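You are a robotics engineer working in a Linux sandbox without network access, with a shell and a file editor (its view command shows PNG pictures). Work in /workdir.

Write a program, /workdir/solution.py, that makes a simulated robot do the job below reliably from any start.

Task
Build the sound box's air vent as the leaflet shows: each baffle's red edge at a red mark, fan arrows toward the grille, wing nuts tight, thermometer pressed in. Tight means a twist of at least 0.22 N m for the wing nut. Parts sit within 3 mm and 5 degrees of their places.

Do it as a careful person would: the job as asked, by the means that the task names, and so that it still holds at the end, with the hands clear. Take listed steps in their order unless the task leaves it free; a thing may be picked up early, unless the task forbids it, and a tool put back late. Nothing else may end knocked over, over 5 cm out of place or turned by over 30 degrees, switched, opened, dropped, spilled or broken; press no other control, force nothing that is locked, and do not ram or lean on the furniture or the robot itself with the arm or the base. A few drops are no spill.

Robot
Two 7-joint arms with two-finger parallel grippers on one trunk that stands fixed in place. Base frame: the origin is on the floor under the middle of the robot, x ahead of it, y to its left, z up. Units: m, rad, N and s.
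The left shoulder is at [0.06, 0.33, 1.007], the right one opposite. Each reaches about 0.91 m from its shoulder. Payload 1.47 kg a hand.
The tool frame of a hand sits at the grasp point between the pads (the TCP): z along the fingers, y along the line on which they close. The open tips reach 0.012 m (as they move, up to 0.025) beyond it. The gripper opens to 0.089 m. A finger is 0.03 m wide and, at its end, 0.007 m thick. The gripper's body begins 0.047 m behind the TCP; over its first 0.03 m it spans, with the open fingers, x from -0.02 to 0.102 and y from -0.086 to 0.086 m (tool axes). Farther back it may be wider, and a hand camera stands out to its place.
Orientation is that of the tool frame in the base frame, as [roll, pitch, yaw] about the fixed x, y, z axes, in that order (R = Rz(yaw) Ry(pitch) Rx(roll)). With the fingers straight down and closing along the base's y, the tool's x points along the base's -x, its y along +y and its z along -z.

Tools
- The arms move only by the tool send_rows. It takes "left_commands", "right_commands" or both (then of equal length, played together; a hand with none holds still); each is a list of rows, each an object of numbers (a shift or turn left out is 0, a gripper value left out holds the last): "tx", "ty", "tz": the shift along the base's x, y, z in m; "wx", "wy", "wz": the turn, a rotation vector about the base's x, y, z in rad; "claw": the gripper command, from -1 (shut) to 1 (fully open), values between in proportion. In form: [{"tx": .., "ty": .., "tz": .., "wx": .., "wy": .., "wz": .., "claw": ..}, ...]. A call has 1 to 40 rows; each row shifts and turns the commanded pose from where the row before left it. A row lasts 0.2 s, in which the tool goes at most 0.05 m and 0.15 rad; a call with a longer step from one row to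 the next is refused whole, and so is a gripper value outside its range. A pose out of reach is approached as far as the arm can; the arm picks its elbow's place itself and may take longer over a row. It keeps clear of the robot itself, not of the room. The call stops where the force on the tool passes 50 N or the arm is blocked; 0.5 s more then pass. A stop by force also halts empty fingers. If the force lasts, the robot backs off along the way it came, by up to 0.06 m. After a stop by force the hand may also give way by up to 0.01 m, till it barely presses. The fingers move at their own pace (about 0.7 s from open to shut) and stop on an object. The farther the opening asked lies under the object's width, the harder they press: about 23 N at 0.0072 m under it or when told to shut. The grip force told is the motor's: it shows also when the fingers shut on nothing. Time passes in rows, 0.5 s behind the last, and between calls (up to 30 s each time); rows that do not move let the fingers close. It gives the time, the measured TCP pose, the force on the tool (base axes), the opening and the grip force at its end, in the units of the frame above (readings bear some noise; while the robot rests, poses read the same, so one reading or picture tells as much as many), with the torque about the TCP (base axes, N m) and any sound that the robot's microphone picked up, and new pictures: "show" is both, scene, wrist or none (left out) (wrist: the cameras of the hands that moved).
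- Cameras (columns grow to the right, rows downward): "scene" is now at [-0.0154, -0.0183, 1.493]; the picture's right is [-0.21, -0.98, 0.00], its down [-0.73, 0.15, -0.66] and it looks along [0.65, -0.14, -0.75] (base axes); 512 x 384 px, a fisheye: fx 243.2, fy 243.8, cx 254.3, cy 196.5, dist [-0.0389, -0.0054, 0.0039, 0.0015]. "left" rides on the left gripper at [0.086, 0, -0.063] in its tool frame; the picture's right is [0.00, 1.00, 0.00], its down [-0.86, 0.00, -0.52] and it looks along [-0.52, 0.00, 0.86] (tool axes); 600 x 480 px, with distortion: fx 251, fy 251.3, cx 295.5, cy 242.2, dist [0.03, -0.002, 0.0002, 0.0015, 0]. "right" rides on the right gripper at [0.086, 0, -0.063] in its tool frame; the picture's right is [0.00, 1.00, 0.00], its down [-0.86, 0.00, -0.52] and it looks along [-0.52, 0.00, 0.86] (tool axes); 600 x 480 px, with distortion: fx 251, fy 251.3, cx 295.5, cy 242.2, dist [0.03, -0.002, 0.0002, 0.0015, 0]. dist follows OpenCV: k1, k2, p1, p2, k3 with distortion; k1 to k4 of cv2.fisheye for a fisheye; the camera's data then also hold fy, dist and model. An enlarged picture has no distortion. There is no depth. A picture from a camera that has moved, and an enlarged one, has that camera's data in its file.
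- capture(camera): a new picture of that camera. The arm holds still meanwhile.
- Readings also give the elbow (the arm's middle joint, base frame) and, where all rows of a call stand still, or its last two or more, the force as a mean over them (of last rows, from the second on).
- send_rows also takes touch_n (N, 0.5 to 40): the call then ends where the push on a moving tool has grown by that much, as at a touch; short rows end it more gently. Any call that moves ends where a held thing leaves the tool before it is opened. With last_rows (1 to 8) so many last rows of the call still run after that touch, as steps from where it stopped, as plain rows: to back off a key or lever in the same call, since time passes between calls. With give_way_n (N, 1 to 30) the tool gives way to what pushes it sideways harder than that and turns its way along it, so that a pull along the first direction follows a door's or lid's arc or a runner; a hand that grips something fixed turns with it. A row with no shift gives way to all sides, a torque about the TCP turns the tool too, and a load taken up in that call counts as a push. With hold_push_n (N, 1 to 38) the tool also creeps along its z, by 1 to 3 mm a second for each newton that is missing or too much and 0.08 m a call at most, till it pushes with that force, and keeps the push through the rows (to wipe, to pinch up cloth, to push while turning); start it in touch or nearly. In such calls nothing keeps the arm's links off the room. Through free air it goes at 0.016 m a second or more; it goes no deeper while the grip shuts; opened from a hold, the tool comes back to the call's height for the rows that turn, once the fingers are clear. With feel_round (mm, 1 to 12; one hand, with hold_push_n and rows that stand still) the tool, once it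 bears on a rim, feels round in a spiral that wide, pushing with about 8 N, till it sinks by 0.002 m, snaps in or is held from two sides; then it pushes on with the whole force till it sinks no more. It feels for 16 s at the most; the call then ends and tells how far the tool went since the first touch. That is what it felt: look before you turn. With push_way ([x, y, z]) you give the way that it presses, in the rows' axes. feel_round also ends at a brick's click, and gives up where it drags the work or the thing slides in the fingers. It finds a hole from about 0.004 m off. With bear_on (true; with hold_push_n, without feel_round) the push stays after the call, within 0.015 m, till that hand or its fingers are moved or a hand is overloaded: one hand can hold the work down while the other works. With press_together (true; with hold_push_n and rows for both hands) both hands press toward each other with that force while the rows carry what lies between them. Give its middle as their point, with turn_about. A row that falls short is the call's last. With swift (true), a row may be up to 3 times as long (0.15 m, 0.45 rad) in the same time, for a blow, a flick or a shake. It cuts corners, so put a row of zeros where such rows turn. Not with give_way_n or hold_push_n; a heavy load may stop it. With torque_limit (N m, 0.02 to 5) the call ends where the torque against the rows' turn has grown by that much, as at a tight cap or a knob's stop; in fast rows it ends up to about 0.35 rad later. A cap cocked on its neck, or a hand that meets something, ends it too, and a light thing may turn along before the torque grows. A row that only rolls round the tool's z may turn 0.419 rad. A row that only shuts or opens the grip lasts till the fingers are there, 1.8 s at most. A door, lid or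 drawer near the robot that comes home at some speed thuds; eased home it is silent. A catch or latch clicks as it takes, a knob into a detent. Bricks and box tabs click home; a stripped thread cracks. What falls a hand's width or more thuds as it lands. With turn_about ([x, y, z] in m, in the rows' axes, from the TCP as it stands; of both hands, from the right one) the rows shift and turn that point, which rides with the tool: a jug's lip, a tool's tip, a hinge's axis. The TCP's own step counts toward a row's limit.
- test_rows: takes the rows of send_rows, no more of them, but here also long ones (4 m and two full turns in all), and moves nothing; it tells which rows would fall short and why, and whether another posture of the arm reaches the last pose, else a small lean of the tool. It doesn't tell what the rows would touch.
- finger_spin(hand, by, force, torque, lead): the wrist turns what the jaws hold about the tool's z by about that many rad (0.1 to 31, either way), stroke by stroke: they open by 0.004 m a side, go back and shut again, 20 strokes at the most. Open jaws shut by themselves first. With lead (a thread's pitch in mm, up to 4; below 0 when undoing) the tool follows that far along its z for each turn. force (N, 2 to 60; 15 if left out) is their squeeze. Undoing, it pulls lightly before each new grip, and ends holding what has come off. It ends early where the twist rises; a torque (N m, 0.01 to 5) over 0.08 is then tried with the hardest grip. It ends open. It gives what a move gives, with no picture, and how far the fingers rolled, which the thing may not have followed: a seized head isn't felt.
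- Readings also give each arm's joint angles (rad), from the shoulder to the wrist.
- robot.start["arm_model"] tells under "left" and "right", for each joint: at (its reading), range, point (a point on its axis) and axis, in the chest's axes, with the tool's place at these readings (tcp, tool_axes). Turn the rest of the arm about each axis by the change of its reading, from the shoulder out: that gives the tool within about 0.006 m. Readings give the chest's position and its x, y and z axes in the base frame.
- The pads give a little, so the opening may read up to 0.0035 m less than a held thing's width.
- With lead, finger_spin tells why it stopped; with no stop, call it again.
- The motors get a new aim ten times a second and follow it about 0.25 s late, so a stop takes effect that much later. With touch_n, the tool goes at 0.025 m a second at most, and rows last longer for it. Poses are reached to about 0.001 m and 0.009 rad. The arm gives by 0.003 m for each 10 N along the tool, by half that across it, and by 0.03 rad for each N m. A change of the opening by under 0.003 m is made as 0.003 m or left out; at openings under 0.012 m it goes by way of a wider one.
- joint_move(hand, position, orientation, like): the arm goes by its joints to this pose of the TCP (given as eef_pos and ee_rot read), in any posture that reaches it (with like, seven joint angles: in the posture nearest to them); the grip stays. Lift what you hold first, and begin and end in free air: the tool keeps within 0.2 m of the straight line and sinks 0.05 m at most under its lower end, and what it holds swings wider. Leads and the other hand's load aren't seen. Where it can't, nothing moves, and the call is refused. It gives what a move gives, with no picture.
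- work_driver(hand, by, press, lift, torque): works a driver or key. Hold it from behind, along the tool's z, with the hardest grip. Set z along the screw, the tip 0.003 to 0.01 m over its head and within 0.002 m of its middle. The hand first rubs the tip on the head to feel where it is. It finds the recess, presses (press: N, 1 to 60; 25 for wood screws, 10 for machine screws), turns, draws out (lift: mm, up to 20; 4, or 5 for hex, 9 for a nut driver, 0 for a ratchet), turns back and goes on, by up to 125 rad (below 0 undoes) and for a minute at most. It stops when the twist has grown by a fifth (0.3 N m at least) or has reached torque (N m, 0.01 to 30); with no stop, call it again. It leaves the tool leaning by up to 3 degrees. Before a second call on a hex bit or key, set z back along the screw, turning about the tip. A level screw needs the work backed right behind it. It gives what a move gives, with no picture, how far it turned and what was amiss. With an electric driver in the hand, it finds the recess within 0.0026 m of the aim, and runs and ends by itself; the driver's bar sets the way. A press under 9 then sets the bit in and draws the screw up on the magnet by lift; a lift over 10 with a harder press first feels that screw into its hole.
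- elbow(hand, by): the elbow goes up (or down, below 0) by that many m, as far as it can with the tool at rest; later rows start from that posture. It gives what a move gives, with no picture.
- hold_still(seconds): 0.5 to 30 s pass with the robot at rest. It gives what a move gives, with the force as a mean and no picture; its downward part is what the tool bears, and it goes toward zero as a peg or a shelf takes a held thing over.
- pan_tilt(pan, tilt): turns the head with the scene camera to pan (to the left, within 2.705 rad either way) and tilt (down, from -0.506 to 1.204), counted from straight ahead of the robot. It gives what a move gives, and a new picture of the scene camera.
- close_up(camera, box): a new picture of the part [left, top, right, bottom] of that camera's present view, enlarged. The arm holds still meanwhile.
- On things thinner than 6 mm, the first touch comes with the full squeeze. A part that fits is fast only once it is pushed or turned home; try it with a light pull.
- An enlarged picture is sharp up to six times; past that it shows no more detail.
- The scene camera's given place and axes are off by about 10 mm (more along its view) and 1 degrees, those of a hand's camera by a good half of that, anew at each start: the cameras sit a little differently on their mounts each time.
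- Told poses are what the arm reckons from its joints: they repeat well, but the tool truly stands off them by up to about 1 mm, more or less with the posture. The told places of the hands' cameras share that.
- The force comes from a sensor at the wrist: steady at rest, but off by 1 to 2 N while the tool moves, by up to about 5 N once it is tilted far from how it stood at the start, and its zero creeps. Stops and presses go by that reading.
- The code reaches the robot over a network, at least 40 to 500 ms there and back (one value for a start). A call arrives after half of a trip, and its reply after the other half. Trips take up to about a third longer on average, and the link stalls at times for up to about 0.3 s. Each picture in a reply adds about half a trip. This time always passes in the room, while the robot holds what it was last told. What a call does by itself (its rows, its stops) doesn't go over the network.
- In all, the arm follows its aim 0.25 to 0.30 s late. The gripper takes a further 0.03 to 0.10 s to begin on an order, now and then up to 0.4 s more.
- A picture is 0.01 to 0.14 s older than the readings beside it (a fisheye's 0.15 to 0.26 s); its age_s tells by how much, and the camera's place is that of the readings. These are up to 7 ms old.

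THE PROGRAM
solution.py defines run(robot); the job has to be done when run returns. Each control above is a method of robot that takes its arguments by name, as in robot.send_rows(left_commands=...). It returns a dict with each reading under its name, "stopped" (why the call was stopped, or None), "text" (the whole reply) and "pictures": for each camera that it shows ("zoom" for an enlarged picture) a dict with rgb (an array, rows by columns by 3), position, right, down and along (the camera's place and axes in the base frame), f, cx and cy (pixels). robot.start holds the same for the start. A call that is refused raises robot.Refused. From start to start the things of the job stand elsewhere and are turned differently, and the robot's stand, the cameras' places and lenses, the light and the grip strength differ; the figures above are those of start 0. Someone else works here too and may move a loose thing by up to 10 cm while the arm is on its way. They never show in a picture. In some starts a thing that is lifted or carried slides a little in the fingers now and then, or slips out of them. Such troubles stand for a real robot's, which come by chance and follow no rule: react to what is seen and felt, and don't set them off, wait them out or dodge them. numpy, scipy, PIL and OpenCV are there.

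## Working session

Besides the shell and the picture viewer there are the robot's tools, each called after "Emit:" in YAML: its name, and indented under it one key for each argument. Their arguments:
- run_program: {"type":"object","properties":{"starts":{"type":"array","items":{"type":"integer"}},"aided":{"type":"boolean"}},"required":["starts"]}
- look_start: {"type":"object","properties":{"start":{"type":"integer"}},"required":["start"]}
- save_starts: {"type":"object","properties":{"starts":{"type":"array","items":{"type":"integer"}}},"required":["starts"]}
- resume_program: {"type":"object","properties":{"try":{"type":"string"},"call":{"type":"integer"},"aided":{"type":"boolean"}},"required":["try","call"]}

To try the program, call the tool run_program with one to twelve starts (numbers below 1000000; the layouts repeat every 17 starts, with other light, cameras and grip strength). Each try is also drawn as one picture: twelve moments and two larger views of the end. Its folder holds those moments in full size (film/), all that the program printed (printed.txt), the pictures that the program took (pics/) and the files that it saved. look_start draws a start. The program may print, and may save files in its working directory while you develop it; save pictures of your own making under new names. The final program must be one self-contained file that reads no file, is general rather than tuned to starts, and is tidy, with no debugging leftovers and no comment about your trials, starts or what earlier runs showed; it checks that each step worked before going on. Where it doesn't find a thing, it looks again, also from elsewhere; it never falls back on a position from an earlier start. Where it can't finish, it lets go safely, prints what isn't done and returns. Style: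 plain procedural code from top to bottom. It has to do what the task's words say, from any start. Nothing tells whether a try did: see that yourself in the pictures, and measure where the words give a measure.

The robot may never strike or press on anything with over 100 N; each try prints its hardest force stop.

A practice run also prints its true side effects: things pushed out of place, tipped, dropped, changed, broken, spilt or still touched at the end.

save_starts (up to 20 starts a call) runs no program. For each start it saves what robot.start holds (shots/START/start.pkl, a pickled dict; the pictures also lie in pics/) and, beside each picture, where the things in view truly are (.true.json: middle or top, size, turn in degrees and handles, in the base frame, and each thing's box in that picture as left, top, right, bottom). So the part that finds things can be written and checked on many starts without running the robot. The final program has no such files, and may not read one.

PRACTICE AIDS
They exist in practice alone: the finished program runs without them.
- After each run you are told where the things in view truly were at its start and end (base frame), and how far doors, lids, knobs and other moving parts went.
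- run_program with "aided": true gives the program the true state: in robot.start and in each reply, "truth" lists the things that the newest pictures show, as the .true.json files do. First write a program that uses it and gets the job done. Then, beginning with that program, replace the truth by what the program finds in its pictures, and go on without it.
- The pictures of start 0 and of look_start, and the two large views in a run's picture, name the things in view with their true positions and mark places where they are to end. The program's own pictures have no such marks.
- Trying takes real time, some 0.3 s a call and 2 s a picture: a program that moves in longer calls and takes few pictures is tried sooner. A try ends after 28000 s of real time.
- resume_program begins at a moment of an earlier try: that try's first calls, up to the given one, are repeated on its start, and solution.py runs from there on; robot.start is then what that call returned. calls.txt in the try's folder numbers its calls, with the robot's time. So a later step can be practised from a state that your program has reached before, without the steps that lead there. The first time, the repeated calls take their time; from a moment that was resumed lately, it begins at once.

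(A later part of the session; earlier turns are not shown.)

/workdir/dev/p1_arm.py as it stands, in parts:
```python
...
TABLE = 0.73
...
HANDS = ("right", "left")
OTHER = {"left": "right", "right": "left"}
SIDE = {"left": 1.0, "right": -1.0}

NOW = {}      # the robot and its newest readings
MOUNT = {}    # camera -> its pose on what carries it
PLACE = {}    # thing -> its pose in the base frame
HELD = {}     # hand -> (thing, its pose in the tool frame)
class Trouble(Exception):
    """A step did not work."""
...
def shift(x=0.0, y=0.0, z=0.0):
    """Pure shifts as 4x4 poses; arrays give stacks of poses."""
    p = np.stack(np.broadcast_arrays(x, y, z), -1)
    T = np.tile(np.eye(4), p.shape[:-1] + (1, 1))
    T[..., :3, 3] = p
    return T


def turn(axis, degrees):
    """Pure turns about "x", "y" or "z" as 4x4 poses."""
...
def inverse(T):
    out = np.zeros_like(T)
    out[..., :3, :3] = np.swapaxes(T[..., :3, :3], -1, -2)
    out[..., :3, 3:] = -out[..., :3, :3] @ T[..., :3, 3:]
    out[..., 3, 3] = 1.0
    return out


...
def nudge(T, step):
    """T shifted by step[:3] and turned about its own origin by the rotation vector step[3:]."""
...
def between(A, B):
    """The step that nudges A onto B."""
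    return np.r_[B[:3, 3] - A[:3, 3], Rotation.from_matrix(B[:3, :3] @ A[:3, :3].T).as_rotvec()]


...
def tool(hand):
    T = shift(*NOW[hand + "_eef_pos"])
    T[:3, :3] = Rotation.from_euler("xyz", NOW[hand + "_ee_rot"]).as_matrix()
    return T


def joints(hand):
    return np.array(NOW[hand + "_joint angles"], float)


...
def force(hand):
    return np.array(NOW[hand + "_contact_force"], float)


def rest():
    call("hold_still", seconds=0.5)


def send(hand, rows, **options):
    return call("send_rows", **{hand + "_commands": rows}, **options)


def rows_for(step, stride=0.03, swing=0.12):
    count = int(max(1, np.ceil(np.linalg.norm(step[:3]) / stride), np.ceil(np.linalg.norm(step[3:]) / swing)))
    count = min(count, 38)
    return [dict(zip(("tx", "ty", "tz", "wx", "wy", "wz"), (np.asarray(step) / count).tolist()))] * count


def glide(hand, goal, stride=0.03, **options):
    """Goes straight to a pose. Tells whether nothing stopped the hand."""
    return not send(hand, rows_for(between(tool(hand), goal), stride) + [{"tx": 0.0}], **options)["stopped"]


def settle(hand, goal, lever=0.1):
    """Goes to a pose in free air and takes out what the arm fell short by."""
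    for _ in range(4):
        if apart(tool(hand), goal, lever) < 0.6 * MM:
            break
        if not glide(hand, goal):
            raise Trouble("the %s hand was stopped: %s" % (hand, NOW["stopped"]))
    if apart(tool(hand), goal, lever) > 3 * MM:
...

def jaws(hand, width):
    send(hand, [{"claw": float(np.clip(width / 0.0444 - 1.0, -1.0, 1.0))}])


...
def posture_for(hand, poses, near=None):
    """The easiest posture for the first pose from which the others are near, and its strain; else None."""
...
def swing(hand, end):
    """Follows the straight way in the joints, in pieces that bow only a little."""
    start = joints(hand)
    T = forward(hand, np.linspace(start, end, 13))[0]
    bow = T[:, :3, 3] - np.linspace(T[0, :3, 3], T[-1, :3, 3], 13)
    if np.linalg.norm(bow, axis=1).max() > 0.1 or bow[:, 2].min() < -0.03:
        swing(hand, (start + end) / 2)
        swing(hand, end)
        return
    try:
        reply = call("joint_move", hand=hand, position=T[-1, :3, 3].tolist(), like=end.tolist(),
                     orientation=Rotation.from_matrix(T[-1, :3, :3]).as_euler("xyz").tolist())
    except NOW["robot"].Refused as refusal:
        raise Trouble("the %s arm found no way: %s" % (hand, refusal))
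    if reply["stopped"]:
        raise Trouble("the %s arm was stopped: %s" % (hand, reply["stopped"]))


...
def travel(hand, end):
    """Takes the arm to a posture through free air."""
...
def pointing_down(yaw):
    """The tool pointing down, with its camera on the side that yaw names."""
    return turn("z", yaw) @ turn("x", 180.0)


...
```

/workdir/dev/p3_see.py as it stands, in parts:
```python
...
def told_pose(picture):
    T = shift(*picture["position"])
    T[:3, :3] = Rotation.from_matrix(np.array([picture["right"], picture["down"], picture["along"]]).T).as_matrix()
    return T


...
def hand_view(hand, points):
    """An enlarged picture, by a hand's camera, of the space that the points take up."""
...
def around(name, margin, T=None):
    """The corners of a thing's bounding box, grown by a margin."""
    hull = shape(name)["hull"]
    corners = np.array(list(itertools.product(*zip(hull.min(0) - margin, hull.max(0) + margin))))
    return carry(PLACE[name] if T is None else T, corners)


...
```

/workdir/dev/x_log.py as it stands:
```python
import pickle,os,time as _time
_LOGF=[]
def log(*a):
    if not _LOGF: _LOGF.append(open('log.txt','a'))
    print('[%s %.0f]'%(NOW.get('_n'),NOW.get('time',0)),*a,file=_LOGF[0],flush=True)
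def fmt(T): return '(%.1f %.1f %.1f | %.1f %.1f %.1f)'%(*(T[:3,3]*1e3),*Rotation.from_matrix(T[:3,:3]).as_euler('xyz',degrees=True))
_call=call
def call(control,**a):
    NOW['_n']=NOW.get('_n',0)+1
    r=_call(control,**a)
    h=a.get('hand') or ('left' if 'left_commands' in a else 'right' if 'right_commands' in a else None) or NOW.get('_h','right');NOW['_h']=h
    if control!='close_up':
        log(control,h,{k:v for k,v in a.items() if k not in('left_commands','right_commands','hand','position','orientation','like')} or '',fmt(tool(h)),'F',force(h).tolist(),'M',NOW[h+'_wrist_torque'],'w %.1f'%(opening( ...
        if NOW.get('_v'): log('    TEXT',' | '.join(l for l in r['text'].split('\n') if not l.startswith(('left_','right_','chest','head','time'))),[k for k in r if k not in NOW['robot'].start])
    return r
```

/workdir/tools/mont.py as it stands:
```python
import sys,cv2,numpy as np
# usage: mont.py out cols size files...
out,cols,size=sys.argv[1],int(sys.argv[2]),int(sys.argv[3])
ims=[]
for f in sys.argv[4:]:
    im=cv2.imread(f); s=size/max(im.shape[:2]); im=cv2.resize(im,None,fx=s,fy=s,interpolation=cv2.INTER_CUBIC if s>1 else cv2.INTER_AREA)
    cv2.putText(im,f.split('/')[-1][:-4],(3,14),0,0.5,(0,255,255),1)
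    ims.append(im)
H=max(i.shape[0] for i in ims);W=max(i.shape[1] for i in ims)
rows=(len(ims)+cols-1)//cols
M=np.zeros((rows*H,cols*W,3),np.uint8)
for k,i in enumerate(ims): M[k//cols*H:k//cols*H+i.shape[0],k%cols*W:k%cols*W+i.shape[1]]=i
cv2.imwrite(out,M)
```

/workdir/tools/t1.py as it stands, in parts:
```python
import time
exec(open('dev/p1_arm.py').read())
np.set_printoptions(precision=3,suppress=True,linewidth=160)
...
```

```bash
cd /workdir && sed -n 5,36p runs/009_start1/log.txt | cut -c1-260; echo ...; grep -v TEXT runs/009_start1/log.txt | grep -v "'name'" | tail -52 | cut -c1-200 | sed 's/send_rows right//'; grep TEXT runs/009_start1/log.txt | tail -4 | cut -c1-500
```

```text
[2 260] time: 259.9
left_eef_pos: [0.25, 0.63, 1.0798]
left_ee_rot: [3.141, 0.004, 1.012]
left_contact_force: [0.0, 0.3, -0.3]
left_mean force: [-0.02, 0.3, -0.19]
left_wrist_torque: [-0.05, 0.0, 0.0]
left_grip_width: 0.0888
left_grasp_force: 0.1
left_joint angles: [-1.023, -0.415, 0.014, 2.121, 0.005, 1.438, 0.002]
left_elbow: [0.024, 0.2701, 1.2962]
right_eef_pos: [0.592, -0.28, 0.8832]
right_ee_rot: [-3.128, 0.005, -1.328]
right_contact_force: [0.0, 0.1, 0.0]
right_mean force: [0.07, 0.09, 0.03]
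right_wrist_torque: [-0.01, 0.0, 0.0]
right_grip_width: 0.048
right_grasp_force: 0.1
right_joint angles: [0.34, 0.302, -0.271, 1.922, 0.11, 0.918, 1.344]
right_elbow: [0.1919, -0.2981, 1.2719]
right joints allow a turn about the tool's z of: [1.745, -4.538]
chest position: [-0.0001, -0.0002, 1.007]
chest axes: [[1.0, 0.0, 0.0], [0.0, 1.0, 0.0], [0.0, 0.0, 1.0]]
head pan, tilt: [-0.26, 0.979]
[2 260] [ 0.34   0.302 -0.271  1.922  0.11   0.918  1.344]
[3 262] send_rows right  (592.1 -280.1 883.3 | -179.7 0.5 70.1) F [0.3, -0.2, -0.3] M [0.04, 0.03, 0.0] w 48.0 g 0.1  
[3 262]     TEXT right joints allow a turn about the tool's z of: [4.363, -2.094] ["right joints allow a turn about the tool's z of"]
[3 262] [ 0.033  0.307  0.068  1.895 -0.031  0.948 -1.108]
[4 263] send_rows right  (592.0 -279.8 883.0 | -179.6 0.5 104.1) F [0.0, 0.0, 0.1] M [0.01, 0.0, 0.01] w 48.0 g 0.0  
[4 263]     TEXT right joints allow a turn about the tool's z of: [4.887, -1.396] ["right joints allow a turn about the tool's z of"]
[4 263] [-0.035  0.307  0.145  1.901 -0.065  0.942 -1.676]
[5 264] send_rows right  (592.4 -279.9 884.1 | -179.7 0.5 104.1) F [0.4, -0.2, 2.0] M [0.0, 0.0, -0.02] w 3.2 g 25.4  
[5 264]     TEXT right joints allow a turn about the tool's z of: [4.887, -1.396] ["right joints allow a turn about the tool's z of"]
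...
[30 314]  {'torque_limit': 0.12} (591.7 -281.1 877.0 | -179.6 0.3 -76.0) F [-1.1, -2.0, -0.3] M [-0.03, 0.05, -0.02] w 11.2 g 27.8  
[31 317]   (592.0 -280.4 876.6 | -179.7 0.3 104.0) F [-0.2, 0.5, -0.3] M [-0.08, -0.03, 0.0] w 48.4 g 0.0  
[32 318]   (591.8 -280.5 876.7 | -179.6 0.3 104.2) F [-1.4, 0.2, 0.0] M [-0.08, 0.03, -0.01] w 11.2 g 28.2  
[33 321]  {'torque_limit': 0.12} (591.6 -280.9 876.2 | -179.7 0.4 -76.0) F [-1.4, -2.2, -0.1] M [0.0, 0.04, 0.04] w 11.2 g 28.3  
[34 324]   (592.1 -279.9 876.5 | -179.3 0.2 104.4) F [-0.1, -0.2, 0.0] M [0.04, -0.01, 0.0] w 48.4 g 0.0  
[35 325]   (591.8 -280.1 876.4 | -179.2 0.2 104.2) F [-1.8, -0.3, 0.5] M [0.0, 0.01, -0.01] w 11.2 g 28.0  
[36 327]  {'torque_limit': 0.12} (591.7 -281.6 875.8 | -179.7 0.3 -76.2) F [-1.8, -1.9, 2.6] M [0.0, 0.06, 0.04] w 11.2 g 27.9  
[38 330]   (592.6 -280.5 875.8 | -179.4 0.3 104.4) F [0.2, 0.0, 0.2] M [0.0, 0.02, 0.0] w 48.4 g 0.1  
[39 332]   (592.4 -281.0 875.5 | -179.5 0.3 104.2) F [-0.5, -0.2, 0.2] M [-0.01, -0.03, 0.0] w 11.2 g 27.9  
[40 334]  {'torque_limit': 0.12} (593.1 -280.6 877.7 | -179.7 0.1 0.9) F [-0.6, -0.8, 4.6] M [-0.08, -0.01, 0.01] w 3.2 g 25.3 STOP stopped in row 7 (right hand): the torque grew by the
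[42 335]  {'torque_limit': 0.1} (593.1 -280.5 877.7 | -179.7 0.2 0.1) F [-0.2, -0.9, 1.0] M [-0.04, -0.02, -0.12] w 3.2 g 25.1 STOP stopped in row 2 (right hand): the torque grew by the
[43 336] hold_still right {'seconds': 0.5} (593.1 -280.5 877.7 | -179.7 0.2 0.3) F [0.2, -0.6, 0.1] M [0.0, 0.01, -0.04] w 3.2 g 25.3  
[44 337]  {'torque_limit': 0.1} (593.1 -280.5 877.7 | -179.8 0.1 -0.1) F [0.5, -0.1, -0.2] M [-0.01, 0.03, -0.09] w 3.2 g 25.1 STOP stopped in row 2 (right hand): the torque grew by the
[45 338] hold_still right {'seconds': 0.5} (593.1 -280.5 877.7 | -179.8 0.1 -0.1) F [0.3, -0.2, -0.1] M [0.01, 0.01, -0.05] w 3.2 g 25.1  
[46 339]  {'torque_limit': 0.1} (593.1 -280.5 877.7 | -179.8 0.2 -0.5) F [-0.4, 0.2, 0.0] M [-0.06, -0.03, -0.1] w 3.2 g 25.7 STOP stopped in row 2 (right hand): the torque grew by the 
[47 340] hold_still right {'seconds': 0.5} (593.1 -280.5 877.7 | -179.8 0.1 -0.4) F [0.4, 0.0, -0.4] M [0.0, 0.03, -0.05] w 3.2 g 25.3  
[48 341]  {'torque_limit': 0.1} (593.1 -280.5 877.7 | -179.9 0.2 -0.9) F [0.7, -0.1, -0.7] M [0.04, 0.02, -0.09] w 3.2 g 25.3 STOP stopped in row 2 (right hand): the torque grew by the 
[49 342] hold_still right {'seconds': 0.5} (593.0 -280.5 877.7 | -179.9 0.2 -0.8) F [-0.4, -0.3, 0.6] M [0.03, 0.08, -0.04] w 3.2 g 25.6  
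[50 343]  {'torque_limit': 0.15} (593.0 -280.5 877.7 | -179.9 0.1 -2.1) F [-0.6, 0.3, 0.5] M [-0.03, -0.02, -0.08] w 3.2 g 25.5 STOP stopped in row 3 (right hand): the torque grew by th
[51 344] hold_still right {'seconds': 0.5} (593.0 -280.5 877.7 | -179.9 0.1 -2.0) F [0.3, 0.3, -0.1] M [-0.05, 0.03, -0.05] w 3.2 g 24.7  
[52 346]  {'torque_limit': 0.2} (593.0 -280.6 877.7 | -179.9 0.1 -7.7) F [0.2, 0.3, 0.1] M [-0.04, -0.04, -0.02] w 3.2 g 25.5 STOP stopped in row 4 (right hand): the torque grew by the 
[53 348] hold_still right {'seconds': 0.5} (593.0 -280.6 877.7 | -179.9 0.1 -7.6) F [0.3, 0.3, -0.1] M [-0.03, 0.04, 0.01] w 3.2 g 25.7  
[54 349]   (592.9 -280.6 877.6 | -180.0 0.1 -7.6) F [0.1, 0.2, -0.3] M [-0.03, 0.02, 0.0] w 30.0 g 0.0  
[56 350]   (592.7 -280.8 937.5 | -180.0 0.1 -7.6) F [0.4, -0.2, -0.3] M [0.03, 0.06, 0.0] w 30.0 g 0.0  
[57 351]   (592.7 -280.5 938.0 | -179.9 0.1 -7.6) F [0.0, -0.5, -0.1] M [0.07, 0.01, 0.0] w 30.0 g 0.0  
[58 352]   (592.7 -280.5 938.0 | -179.9 0.1 -7.6) F [0.3, -0.3, 0.0] M [0.04, 0.04, 0.0] w 30.0 g 0.0  
[59 353]   (592.7 -280.5 938.0 | -179.9 0.1 -7.6) F [0.0, -0.1, 0.1] M [0.01, 0.0, 0.0] w 30.0 g 0.0  
[60 354]   (592.7 -280.5 938.0 | -179.9 0.1 -7.6) F [0.2, -0.3, -0.1] M [0.05, 0.04, 0.0] w 30.0 g 0.0  
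[61 354]   (592.7 -280.6 939.0 | -179.9 0.0 -7.6) F [0.3, 0.0, 0.1] M [0.01, 0.05, 0.0] w 30.0 g 0.0  
[62 355]   (592.7 -280.5 940.0 | -179.9 0.1 -7.6) F [0.1, -0.2, 0.0] M [0.04, 0.02, 0.0] w 30.0 g 0.1  
[63 356]   (592.8 -280.4 941.2 | -179.9 0.0 -7.6) F [0.2, -0.3, -0.1] M [0.05, 0.04, 0.0] w 30.0 g 0.0  
[64 357]   (592.8 -280.4 941.3 | -179.9 0.1 -7.6) F [0.1, -0.2, 0.0] M [0.03, 0.02, 0.0] w 30.0 g 0.0  
[65 358]   (593.0 -280.5 943.0 | -179.9 0.0 -7.6) F [0.2, 0.0, 0.0] M [-0.01, 0.04, 0.0] w 30.0 g 0.0  
[66 359]   (592.9 -280.5 943.9 | -179.9 0.0 -7.6) F [0.1, 0.0, -0.2] M [0.0, 0.03, 0.0] w 30.0 g 0.1  
[67 360]   (592.9 -280.5 944.0 | -179.9 0.0 -7.6) F [0.1, 0.0, -0.1] M [0.01, 0.03, 0.0] w 30.0 g 0.0  
[68 360]   (593.7 -280.8 944.0 | -179.9 0.1 -7.6) F [0.2, 0.0, -0.1] M [0.0, 0.03, 0.0] w 30.0 g 0.1  
[69 361]   (593.6 -280.8 944.0 | -179.9 0.1 -7.6) F [0.2, 0.0, 0.2] M [0.01, 0.03, 0.0] w 30.0 g 0.1  
[70 362]   (593.6 -280.8 944.0 | -179.9 0.1 -7.6) F [0.2, 0.2, 0.1] M [-0.03, 0.03, 0.0] w 30.0 g 0.0  
[71 363]   (593.6 -280.8 944.0 | -179.9 0.1 -7.6) F [0.1, 0.0, -0.2] M [0.0, 0.02, 0.0] w 30.0 g 0.0  
[72 364]   (594.9 -281.2 944.0 | -179.9 0.1 -7.6) F [0.0, 0.2, -0.2] M [-0.03, 0.0, 0.0] w 30.0 g 0.1  
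[73 365]   (594.6 -280.5 964.3 | -179.9 0.0 -7.6) F [0.0, 0.2, -0.5] M [-0.03, 0.0, 0.0] w 30.0 g 0.1  
[74 366]   (594.3 -280.0 943.5 | -179.9 0.1 -7.6) F [-0.1, -0.2, -0.2] M [0.03, -0.02, 0.0] w 30.0 g 0.1  
[75 367]   (594.7 -280.7 963.6 | -180.0 0.1 -7.6) F [0.0, 0.3, -0.2] M [-0.05, 0.01, 0.0] w 30.0 g 0.1  
[76 367]   (594.3 -280.3 944.6 | -179.9 0.0 -7.6) F [0.1, -0.2, 0.1] M [0.04, 0.01, 0.0] w 30.0 g 0.1  
[77 368]   (594.6 -280.9 963.9 | -179.9 0.0 -7.6) F [-0.1, -0.1, -0.2] M [0.01, -0.01, 0.0] w 30.0 g 0.1  
[78 369]   (595.1 -280.7 944.2 | -179.9 0.0 -7.6) F [0.3, 0.2, 0.1] M [-0.03, 0.04, 0.01] w 30.0 g 0.0  
[79 372]  {'touch_n': 5} (594.5 -281.0 964.1 | -179.9 0.0 -7.6) F [0.2, 0.0, -0.1] M [0.0, 0.03, 0.0] w 30.0 g 0.0  
[80 374]  {'touch_n': 5} (595.0 -280.6 943.4 | -179.9 0.1 -7.6) F [0.2, -0.2, -0.3] M [0.03, 0.02, 0.01] w 30.0 g 0.1  
[81 377]  {'touch_n': 5} (594.3 -281.1 963.6 | -179.9 0.0 -7.6) F [-0.2, -0.1, -0.1] M [0.02, -0.03, 0.0] w 30.0 g 0.1  
[82 380]  {'touch_n': 5} (594.6 -281.0 943.5 | -180.0 0.1 -7.6) F [0.0, 0.0, -0.3] M [0.0, 0.0, 0.01] w 30.0 g 0.0  
[83 382]  {'touch_n': 5} (594.5 -280.2 964.3 | -179.9 0.0 -7.6) F [0.3, 0.2, -0.2] M [-0.03, 0.04, 0.0] w 30.0 g 0.0  
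[84 385]  {'touch_n': 5} (594.9 -280.5 943.7 | -179.9 0.1 -7.6) F [0.0, 0.0, -0.2] M [0.0, 0.0, 0.0] w 30.0 g 0.2  
[52 346]     TEXT right joints allow a turn about the tool's z of: [2.967, -3.84] | stopped in row 4 (right hand): the torque grew by the amount asked; the commanded pose is now the measured one ["right joints allow a turn about the tool's z of", 'stopped in row 4 (right hand)']
[53 348]     TEXT  []
[54 349]     TEXT right joints allow a turn about the tool's z of: [2.967, -3.84] ["right joints allow a turn about the tool's z of"]
[56 350]     TEXT right joints allow a turn about the tool's z of: [2.967, -3.316] ["right joints allow a turn about the tool's z of"]
```

```bash
cd /workdir
python - <<'E'
import pickle,cv2,numpy as np
ims=[]
for s in (19,25):
    V=pickle.load(open(f'runs/007_start{s}/log.pkl','rb'))['views']
    for i in (1,3,5,6,7,8,9,14):
        ims.append(cv2.resize(V[i]['rgb'][:,:,::-1],(400,320),interpolation=cv2.INTER_AREA))
    print([round(v['f']) for v in V])
cv2.imwrite('pics/m.png',np.vstack([np.hstack(ims[i:i+4]) for i in (0,4,8,12)]))
E
sed -n 122,126p runs/009_start1/calls.txt
```

```text
[900, 532, 507, 542, 506, 393, 601, 772, 853, 853, 512, 495, 528, 496, 604]
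[900, 593, 560, 600, 558, 369, 670, 877, 884, 865, 494, 478, 506, 479, 599]
122 344.4 s hold_still
123 346.5 s send_rows
124 347.6 s hold_still
125 348.9 s send_rows
126 349.0 s close_up
```

View /workdir/pics/m.png

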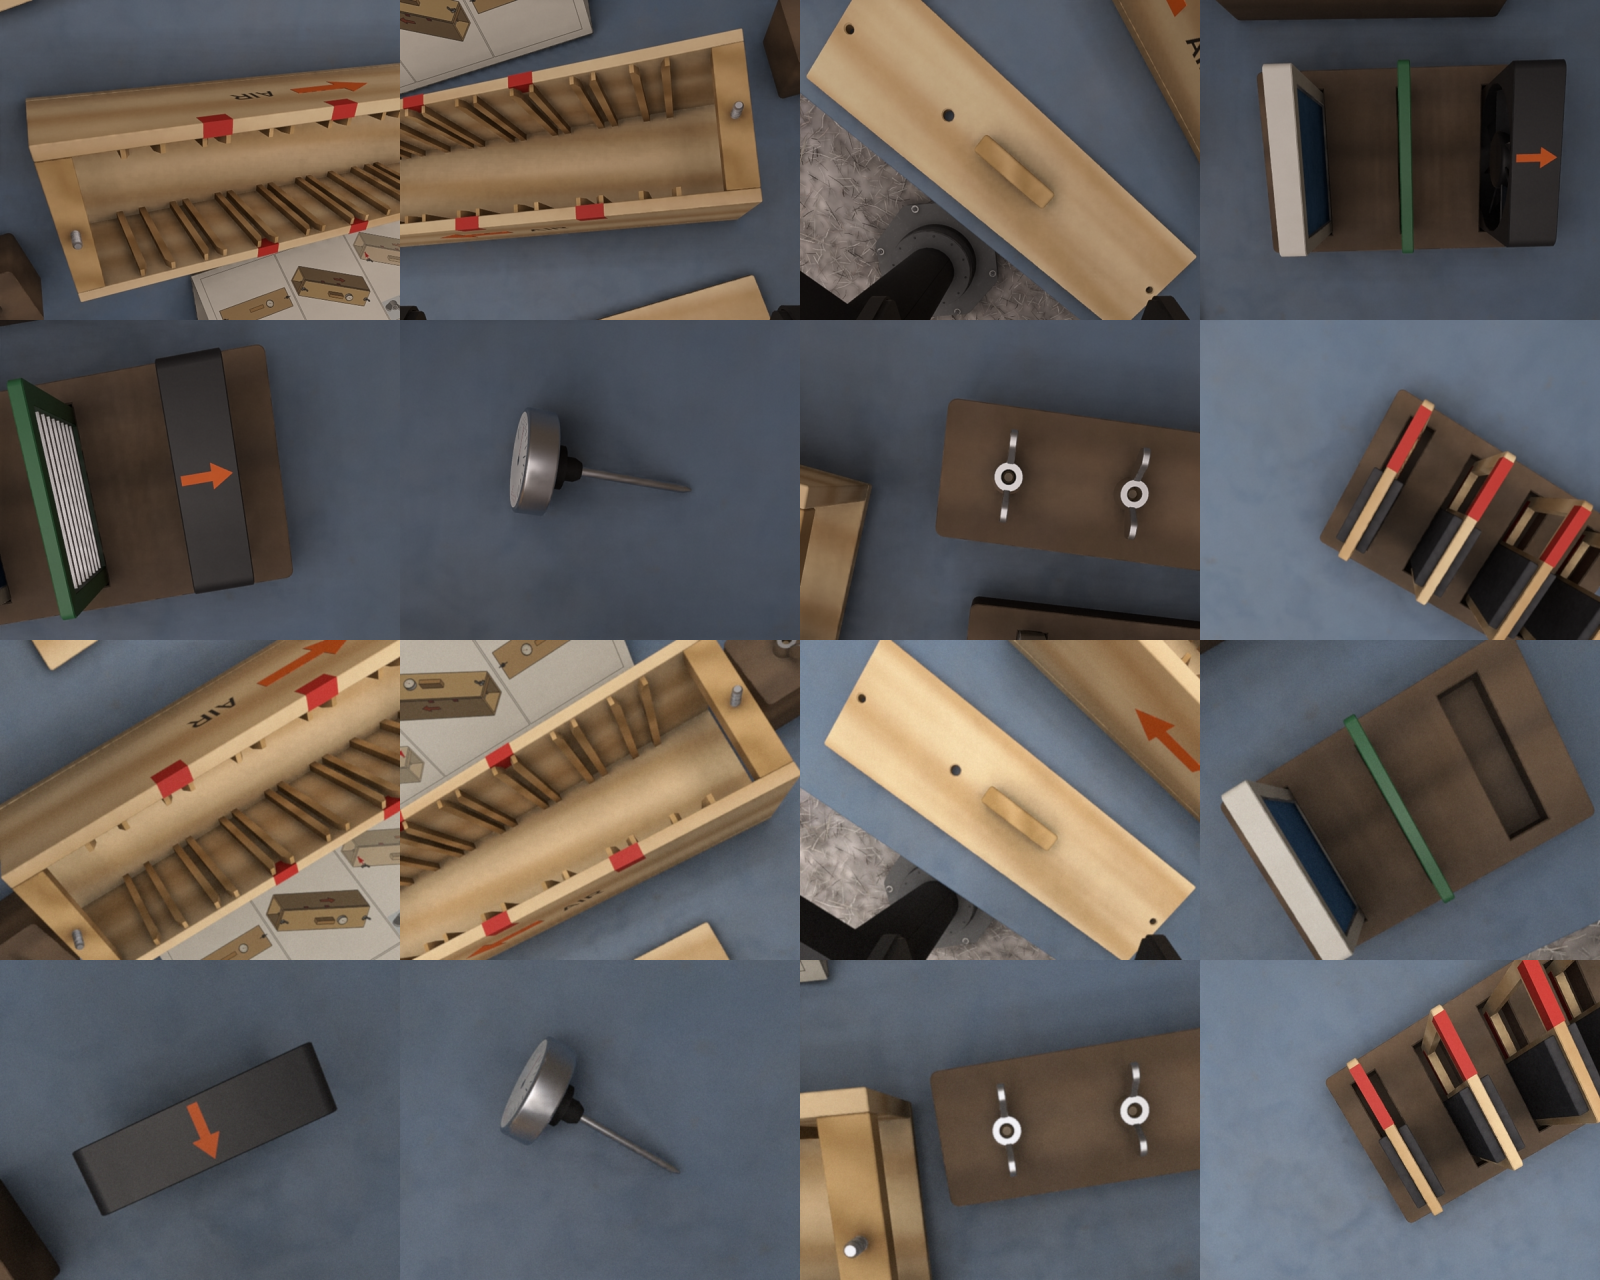

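```bash
cd /workdir && python - <<'E'
s=open('dev/p1_arm.py').read()
a=s.index('def send(hand');b=s.index('def jaws(')
s=s[:a]+'''def send(hand, rows, **options):
    """Plays rows and keeps track of the commanded pose. Tells whether nothing stopped the hand."""
    stopped = call("send_rows", **{hand + "_commands": rows}, **options)["stopped"]
    for row in rows:
        AIM[hand] = nudge(AIM[hand], [row.get(key, 0.0) for key in ROW])
    if stopped or "hold_push_n" in options or "give_way_n" in options:
        AIM[hand] = tool(hand)
    return not stopped


def rows_for(step, stride=0.03, sweep=0.12):
    count = int(max(1, np.ceil(np.linalg.norm(step[:3]) / stride), np.ceil(np.linalg.norm(step[3:]) / sweep)))
    count = min(count, 38)
    return [dict(zip(ROW, (np.asarray(step) / count).tolist()))] * count


def glide(hand, goal, stride=0.03, **options):
    """Goes straight to a pose. Tells whether nothing stopped the hand."""
    return send(hand, rows_for(between(AIM[hand], goal), stride) + [STILL], **options)


'''+s[b:]
s=s.replace('''MOUNT = {} ''','''AIM = {}      # hand -> the pose it was last told to take
MOUNT = {} ''').replace('''SIDE = {"left": 1.0, "right": -1.0}
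''','''SIDE = {"left": 1.0, "right": -1.0}
ROW = ("tx", "ty", "tz", "wx", "wy", "wz")
STILL = {"tx": 0.0}
''').replace('''    if reply["stopped"]:
        raise Trouble("the %s arm was stopped''','''    AIM[hand] = tool(hand) if reply["stopped"] else T[-1]
    if reply["stopped"]:
        raise Trouble("the %s arm was stopped''')
open('dev/p1_arm.py','w').write(s)
E
cat > dev/x5.py <<'E'
def go(h,*poses):
    travel(h,posture_for(h,list(poses),joints(h))[0])
def noise(h):
    e=[between(AIM[h],tool(h))]
    for k in range(6): glide(h,shift(z=.01*(-1)**k)@AIM[h]);e.append(between(AIM[h],tool(h)))
    log('NOISE first',np.round(e[0]*1e3,1),'mean',np.round(np.mean(e[1:],0)*1e3,1),'sd',np.round(np.std(e[1:],0)*1e3,1))
def run(robot):
    NOW.update(robot.start,robot=robot)
    h='right';NOW['_v']=1
    for k in HANDS: AIM[k]=tool(k)
    r=call('capture',camera=h);robot.start['pictures']=r['pictures']
    MOUNT[h]=inverse(tool(h))@told_pose(r['pictures'][h])
    D=PLACE['duct']=shift(.5828,-.094,TABLE)@turn('z',93.)
    for lim in (.25,.3,.3):
        send(h,[dict(wz=-.02)]*30,torque_limit=lim);rest()
    for k in range(12):
        send(h,[dict(wz=-.02)]*3+[STILL]*2)
    jaws(h,.03);glide(h,shift(z=.06)@AIM[h])
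    Th=shift(.525,-.541,.742)@turn('z',26.)@turn('x',73.)@shift(z=.033)
    g=turn('x',-40.)@pointing_down(90.)@shift(z=-.016)
    go(h,Th@g@shift(z=-.06),Th@g);noise(h);jaws(h,.065);hand_view(h,around('thermometer',.02,Th));glide(h,Th@g);jaws(h,0);hand_view(h,around('thermometer',.02,Th))
    glide(h,shift(z=.12)@AIM[h])
    S=D@shift(.08,0,.124)@turn('z',-50.)
    HELD[h]=('thermometer',inverse(g))
    go(h,shift(z=.075)@S@g,S@g);noise(h);hand_view(h,around('thermometer',.02,tool(h)@inverse(g)))
    glide(h,shift(z=.012)@S@g,touch_n=3);hand_view(h,around('thermometer',.02,tool(h)@inverse(g)))
    for k in range(8):
        send(h,[dict(tz=-.0012),STILL,STILL])
    hand_view(h,around('thermometer',.02,S))
    jaws(h,.06);glide(h,AIM[h]@shift(z=-.05));hand_view(h,around('thermometer',.02,S));log([t for t in NOW['truth'] if 'therm' in t['name']]);del HELD[h]
    jaws(h,0);P=shift(*S[:3,3])@shift(z=.006+.024)@pointing_down(0.)
    go(h,shift(z=.03)@P,P);noise(h)
    glide(h,P,touch_n=3)
    for k in range(16):
        send(h,[dict(tz=-.0012),STILL,STILL])
        if force(h)[2]>30: break
    glide(h,shift(z=.06)@P);hand_view(h,around('thermometer',.02,S));log([t for t in NOW['truth'] if 'therm' in t['name']])
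E
cat dev/p1_arm.py dev/p2_shapes.py dev/p3_see.py dev/x_log.py dev/x5.py > solution.py
```

```text
(no output)
```

Emit:
resume_program:
  try: "009_start1"
  call: 124
  aided: true

```text
start 1: the program ran to its end; ended at 465 s after 89 calls; force stops 0; side effects: none; picture: runs/010_start1/film.png
truly, at the start (base frame, m): plywood duct middle [0.581, -0.095, 0.79], turned -87.0 degrees; green grille middle [0.408, -0.412, 0.781], turned -89.0 degrees; fan middle [0.357, -0.592, 0.776], turned 136.0 degrees; baffle board middle [0.447, 0.319, 0.781], turned -78.0 degrees; baffle board middle [0.458, 0.271, 0.781], turned -78.0 degrees; baffle board middle [0.468, 0.222, 0.781], turned -78.0 degrees; baffle board middle [0.479, 0.173, 0.781], turned -78.0 degrees; dust filter middle [0.407, -0.352, 0.781], turned -89.0 degrees; duct lid middle [0.352, -0.094, 0.746], turned -91.0 degrees; wing nut middle [0.624, -0.345, 0.799], turned 8.0 degrees; wing nut middle [0.631, -0.399, 0.799], turned 8.0 degrees; dial thermometer middle [0.525, -0.541, 0.742], turned 26.0 degrees; baffle holder middle [0.463, 0.246, 0.741], turned -78.0 degrees; fan holder middle [0.408, -0.417, 0.741], turned -89.0 degrees; wing nut holder middle [0.632, -0.404, 0.762], turned -82.0 degrees
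truly, at the end (base frame, m): plywood duct middle [0.615, -0.095, 0.79], turned -97.0 degrees; green grille middle [0.408, -0.412, 0.781], turned -89.0 degrees; baffle board middle [0.447, 0.319, 0.781], turned -78.0 degrees; baffle board middle [0.458, 0.271, 0.781], turned -78.0 degrees; baffle board middle [0.468, 0.222, 0.781], turned -78.0 degrees; baffle board middle [0.479, 0.173, 0.781], turned -78.0 degrees; dust filter middle [0.407, -0.352, 0.781], turned -89.0 degrees; duct lid middle [0.615, -0.095, 0.851], turned -97.0 degrees; dial thermometer middle [0.388, -0.25, 0.752], turned 103.0 degrees; leaflet middle [0.826, -0.129, 0.863], turned -82.0 degrees; baffle holder middle [0.463, 0.246, 0.741], turned -78.0 degrees; wing nut holder middle [0.632, -0.404, 0.762], turned -82.0 degrees
```

```bash
cd /workdir && grep -v TEXT runs/010_start1/log.txt | sed 's/send_rows right//' | cut -c1-190 | awk 'NR<=21 || /NOISE/ || /STOP/ || (NR>=30 && NR<=36) || (NR>=45 && NR<=57)'; grep TEXT runs/010_start1/log.txt | grep -i -E "sound|crack|thud|click" | cut -c1-300;  python tools/mont.py pics/m.png 4 400 $(ls runs/010_start1/pics/*.png | tail -8)
```

```text
[1 348] capture right {'camera': 'right'} (592.8 -280.5 877.7 | -179.9 0.1 -7.6) F [0.3, 0.3, -0.1] M [-0.03, 0.04, 0.01] w 3.2 g 25.8  
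[2 350]  {'torque_limit': 0.25} (592.6 -280.5 877.8 | -180.0 -0.1 -12.5) F [0.7, -0.2, 0.1] M [-0.01, 0.07, 0.07] w 3.2 g 25.1 STOP stopped in row 6 (right hand): the torque grew by the amou
[3 352] hold_still right {'seconds': 0.5} (592.6 -280.5 877.7 | -180.0 -0.1 -12.4) F [0.0, -0.3, 0.2] M [0.01, -0.01, 0.07] w 3.2 g 25.4  
[4 356]  {'torque_limit': 0.3} (592.4 -280.7 877.9 | 179.9 -0.1 -23.0) F [0.9, 0.1, -0.6] M [0.07, 0.14, -0.04] w 3.2 g 25.8 STOP stopped in row 11 (right hand): the torque grew by the amoun
[5 357] hold_still right {'seconds': 0.5} (592.3 -280.7 877.9 | 179.9 -0.1 -22.9) F [0.4, 0.3, -0.6] M [-0.03, 0.03, -0.02] w 3.2 g 25.5  
[6 358]  {'torque_limit': 0.3} (592.1 -280.7 877.9 | 179.9 -0.1 -23.7) F [0.1, 0.1, -0.6] M [0.0, 0.04, -0.07] w 3.2 g 25.8 STOP stopped in row 3 (right hand): the torque grew by the amount 
[7 359] hold_still right {'seconds': 0.5} (592.1 -280.7 877.9 | 179.9 0.0 -23.7) F [0.0, 0.1, -0.1] M [-0.01, 0.05, -0.05] w 3.2 g 25.4  
[8 361]   (591.6 -280.8 877.7 | 179.8 0.0 -26.4) F [-1.0, -0.7, 0.6] M [0.04, 0.09, 0.29] w 3.6 g 25.6  
[9 363]   (591.5 -280.9 877.7 | 179.8 0.1 -29.8) F [-0.1, -0.3, -0.2] M [-0.04, -0.03, 0.36] w 3.6 g 25.2  
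[10 364]   (591.6 -280.9 877.7 | 179.6 0.1 -32.9) F [-1.7, 0.2, -0.5] M [-0.03, 0.03, 0.37] w 3.6 g 25.5  
[11 366]   (591.5 -281.0 877.7 | 179.7 0.1 -36.4) F [0.8, -0.4, -0.7] M [0.08, 0.16, 0.4] w 3.6 g 25.0  
[12 368]   (591.4 -281.0 877.7 | 179.7 0.1 -40.0) F [-2.5, -0.5, 1.0] M [0.09, 0.18, 0.5] w 3.6 g 25.4  
[13 369]   (591.6 -281.0 877.7 | 179.5 0.1 -43.0) F [-3.7, -0.5, 1.0] M [0.0, 0.06, 0.55] w 3.6 g 25.8  
[14 371]   (591.4 -281.1 877.7 | 179.6 0.1 -46.7) F [-1.7, -0.3, 0.7] M [0.04, 0.13, 0.67] w 4.0 g 25.1  
[15 373]   (591.4 -281.1 877.8 | 179.5 0.0 -50.1) F [-4.0, -1.1, 1.3] M [-0.07, 0.08, 0.67] w 4.4 g 25.8  
[16 374]   (592.3 -279.1 877.8 | 179.7 0.0 -53.6) F [-2.1, 1.8, 0.4] M [-0.04, -0.03, 0.53] w 3.6 g 25.9  
[17 376]   (592.1 -280.1 877.8 | 179.8 0.1 -56.9) F [-2.5, 1.9, -0.4] M [-0.03, -0.03, 0.7] w 4.4 g 25.5  
[18 378]   (591.6 -280.7 877.7 | 179.7 0.2 -60.1) F [-3.2, 0.7, 0.8] M [0.08, 0.05, 0.73] w 4.8 g 26.4  
[19 379]   (592.1 -281.1 877.6 | 179.8 0.1 -64.1) F [-0.2, -0.2, -0.6] M [0.25, 0.21, 0.5] w 3.6 g 25.2  
[20 381]   (592.1 -281.1 877.5 | 179.8 0.2 -65.1) F [0.3, 0.1, -0.3] M [-0.02, 0.03, 0.01] w 30.0 g 0.1  
[21 382]   (592.1 -280.9 938.3 | 179.8 0.1 -65.1) F [0.3, 0.0, 0.2] M [0.0, 0.05, 0.0] w 30.0 g 0.1  
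[29 395] NOISE first [-0.3 -0.3  0.   2.1  0.4  1.1] mean [-0.1 -0.3  0.   2.1  0.4  1.1] sd [0.3 0.1 0.2 0.  0.  0. ]
[30 396]   (556.9 -607.0 815.2 | 180.0 -33.1 116.1) F [0.2, 0.2, -0.2] M [0.02, 0.04, 0.04] w 64.8 g 0.0  
[32 398]   (542.6 -576.9 764.5 | 180.0 -33.1 116.1) F [0.1, 0.2, 0.0] M [0.01, 0.01, 0.03] w 64.8 g 0.3  
[33 399]   (542.7 -577.1 764.8 | 180.0 -33.1 116.1) F [0.0, 0.2, -0.2] M [0.02, 0.0, 0.02] w 41.6 g 28.0  
[35 401]   (542.7 -577.7 885.1 | 180.0 -33.1 116.1) F [0.2, 0.1, -0.7] M [0.04, 0.03, 0.03] w 41.6 g 28.1  
[36 403] joint_move right  (542.4 -576.6 1025.2 | 179.9 -33.1 116.2) F [0.2, 0.2, -0.6] M [0.02, 0.02, 0.04] w 41.6 g 27.9  
[37 405] joint_move right  (630.4 -308.1 1019.4 | -161.0 5.0 120.9) F [0.3, 0.6, -0.7] M [-0.07, 0.03, 0.01] w 41.6 g 28.0  
[46 415]   (571.5 -6.6 941.0 | 180.0 40.1 132.8) F [-0.2, 0.0, -0.6] M [-0.07, -0.03, 0.0] w 41.6 g 28.1  
[46 415] NOISE first [ 0.5 -0.2  0.  -3.7 -1.8  4.7] mean [ 0.   0.   0.  -0.8 -1.9 -3.3] sd [0.2 0.4 0.6 0.3 0.3 0.8]
[48 417]  {'touch_n': 3} (571.8 -6.8 928.1 | 179.9 40.1 132.8) F [0.0, 0.3, -0.2] M [-0.07, -0.01, -0.03] w 41.6 g 28.2 STOP stopped in row 1 (right hand): the force on the tool changed by a
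[50 418]   (571.8 -6.6 928.1 | 179.9 40.2 132.8) F [0.2, 0.2, 1.7] M [-0.09, -0.06, -0.02] w 41.6 g 27.8  
[51 419]   (571.7 -6.5 928.1 | 179.9 40.2 132.8) F [-1.8, -0.6, 6.5] M [-0.18, 0.04, -0.03] w 41.6 g 27.5  
[52 421]   (571.8 -6.5 928.1 | -180.0 40.3 132.8) F [-0.9, -0.7, 5.4] M [-0.19, 0.01, -0.04] w 41.6 g 27.8  
[53 422]   (571.8 -6.4 928.0 | -180.0 40.3 132.7) F [-1.8, -1.3, 7.8] M [-0.23, 0.06, -0.03] w 41.6 g 27.5  
[54 423]   (571.9 -6.3 928.0 | -180.0 40.3 132.7) F [-3.4, -1.9, 11.9] M [-0.33, 0.12, -0.05] w 41.6 g 27.8  
[55 424]   (572.0 -6.3 928.1 | -179.9 40.4 132.7) F [-2.9, -2.3, 11.7] M [-0.32, 0.17, -0.06] w 41.6 g 28.1  
[56 426]   (572.1 -6.3 928.1 | -179.9 40.4 132.7) F [-3.6, -2.4, 13.1] M [-0.39, 0.16, -0.06] w 41.6 g 28.3  
[57 427]   (572.3 -6.3 928.0 | -179.9 40.5 132.7) F [-3.6, -2.9, 14.5] M [-0.39, 0.21, -0.06] w 41.6 g 27.5  
[59 429]   (572.2 -6.2 928.0 | -180.0 40.6 132.7) F [-0.1, 0.0, -0.2] M [-0.06, -0.03, -0.01] w 60.4 g 0.0  
[60 430]   (549.0 16.9 956.9 | 179.8 39.9 133.0) F [0.2, 0.1, -0.3] M [-0.08, 0.0, -0.03] w 60.4 g 0.1  
[70 442] NOISE first [-0.   0.2  0.2 -1.6 -2.   2. ] mean [-0.  -0.1 -0.1 -0.6 -2.   2. ] sd [0.1 0.1 0.3 1.  0.  0. ]
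[60 430]     TEXT right joints allow a turn about the tool's z of: [5.236, -1.92] | heard: thud ["right joints allow a turn about the tool's z of", 'heard']
```

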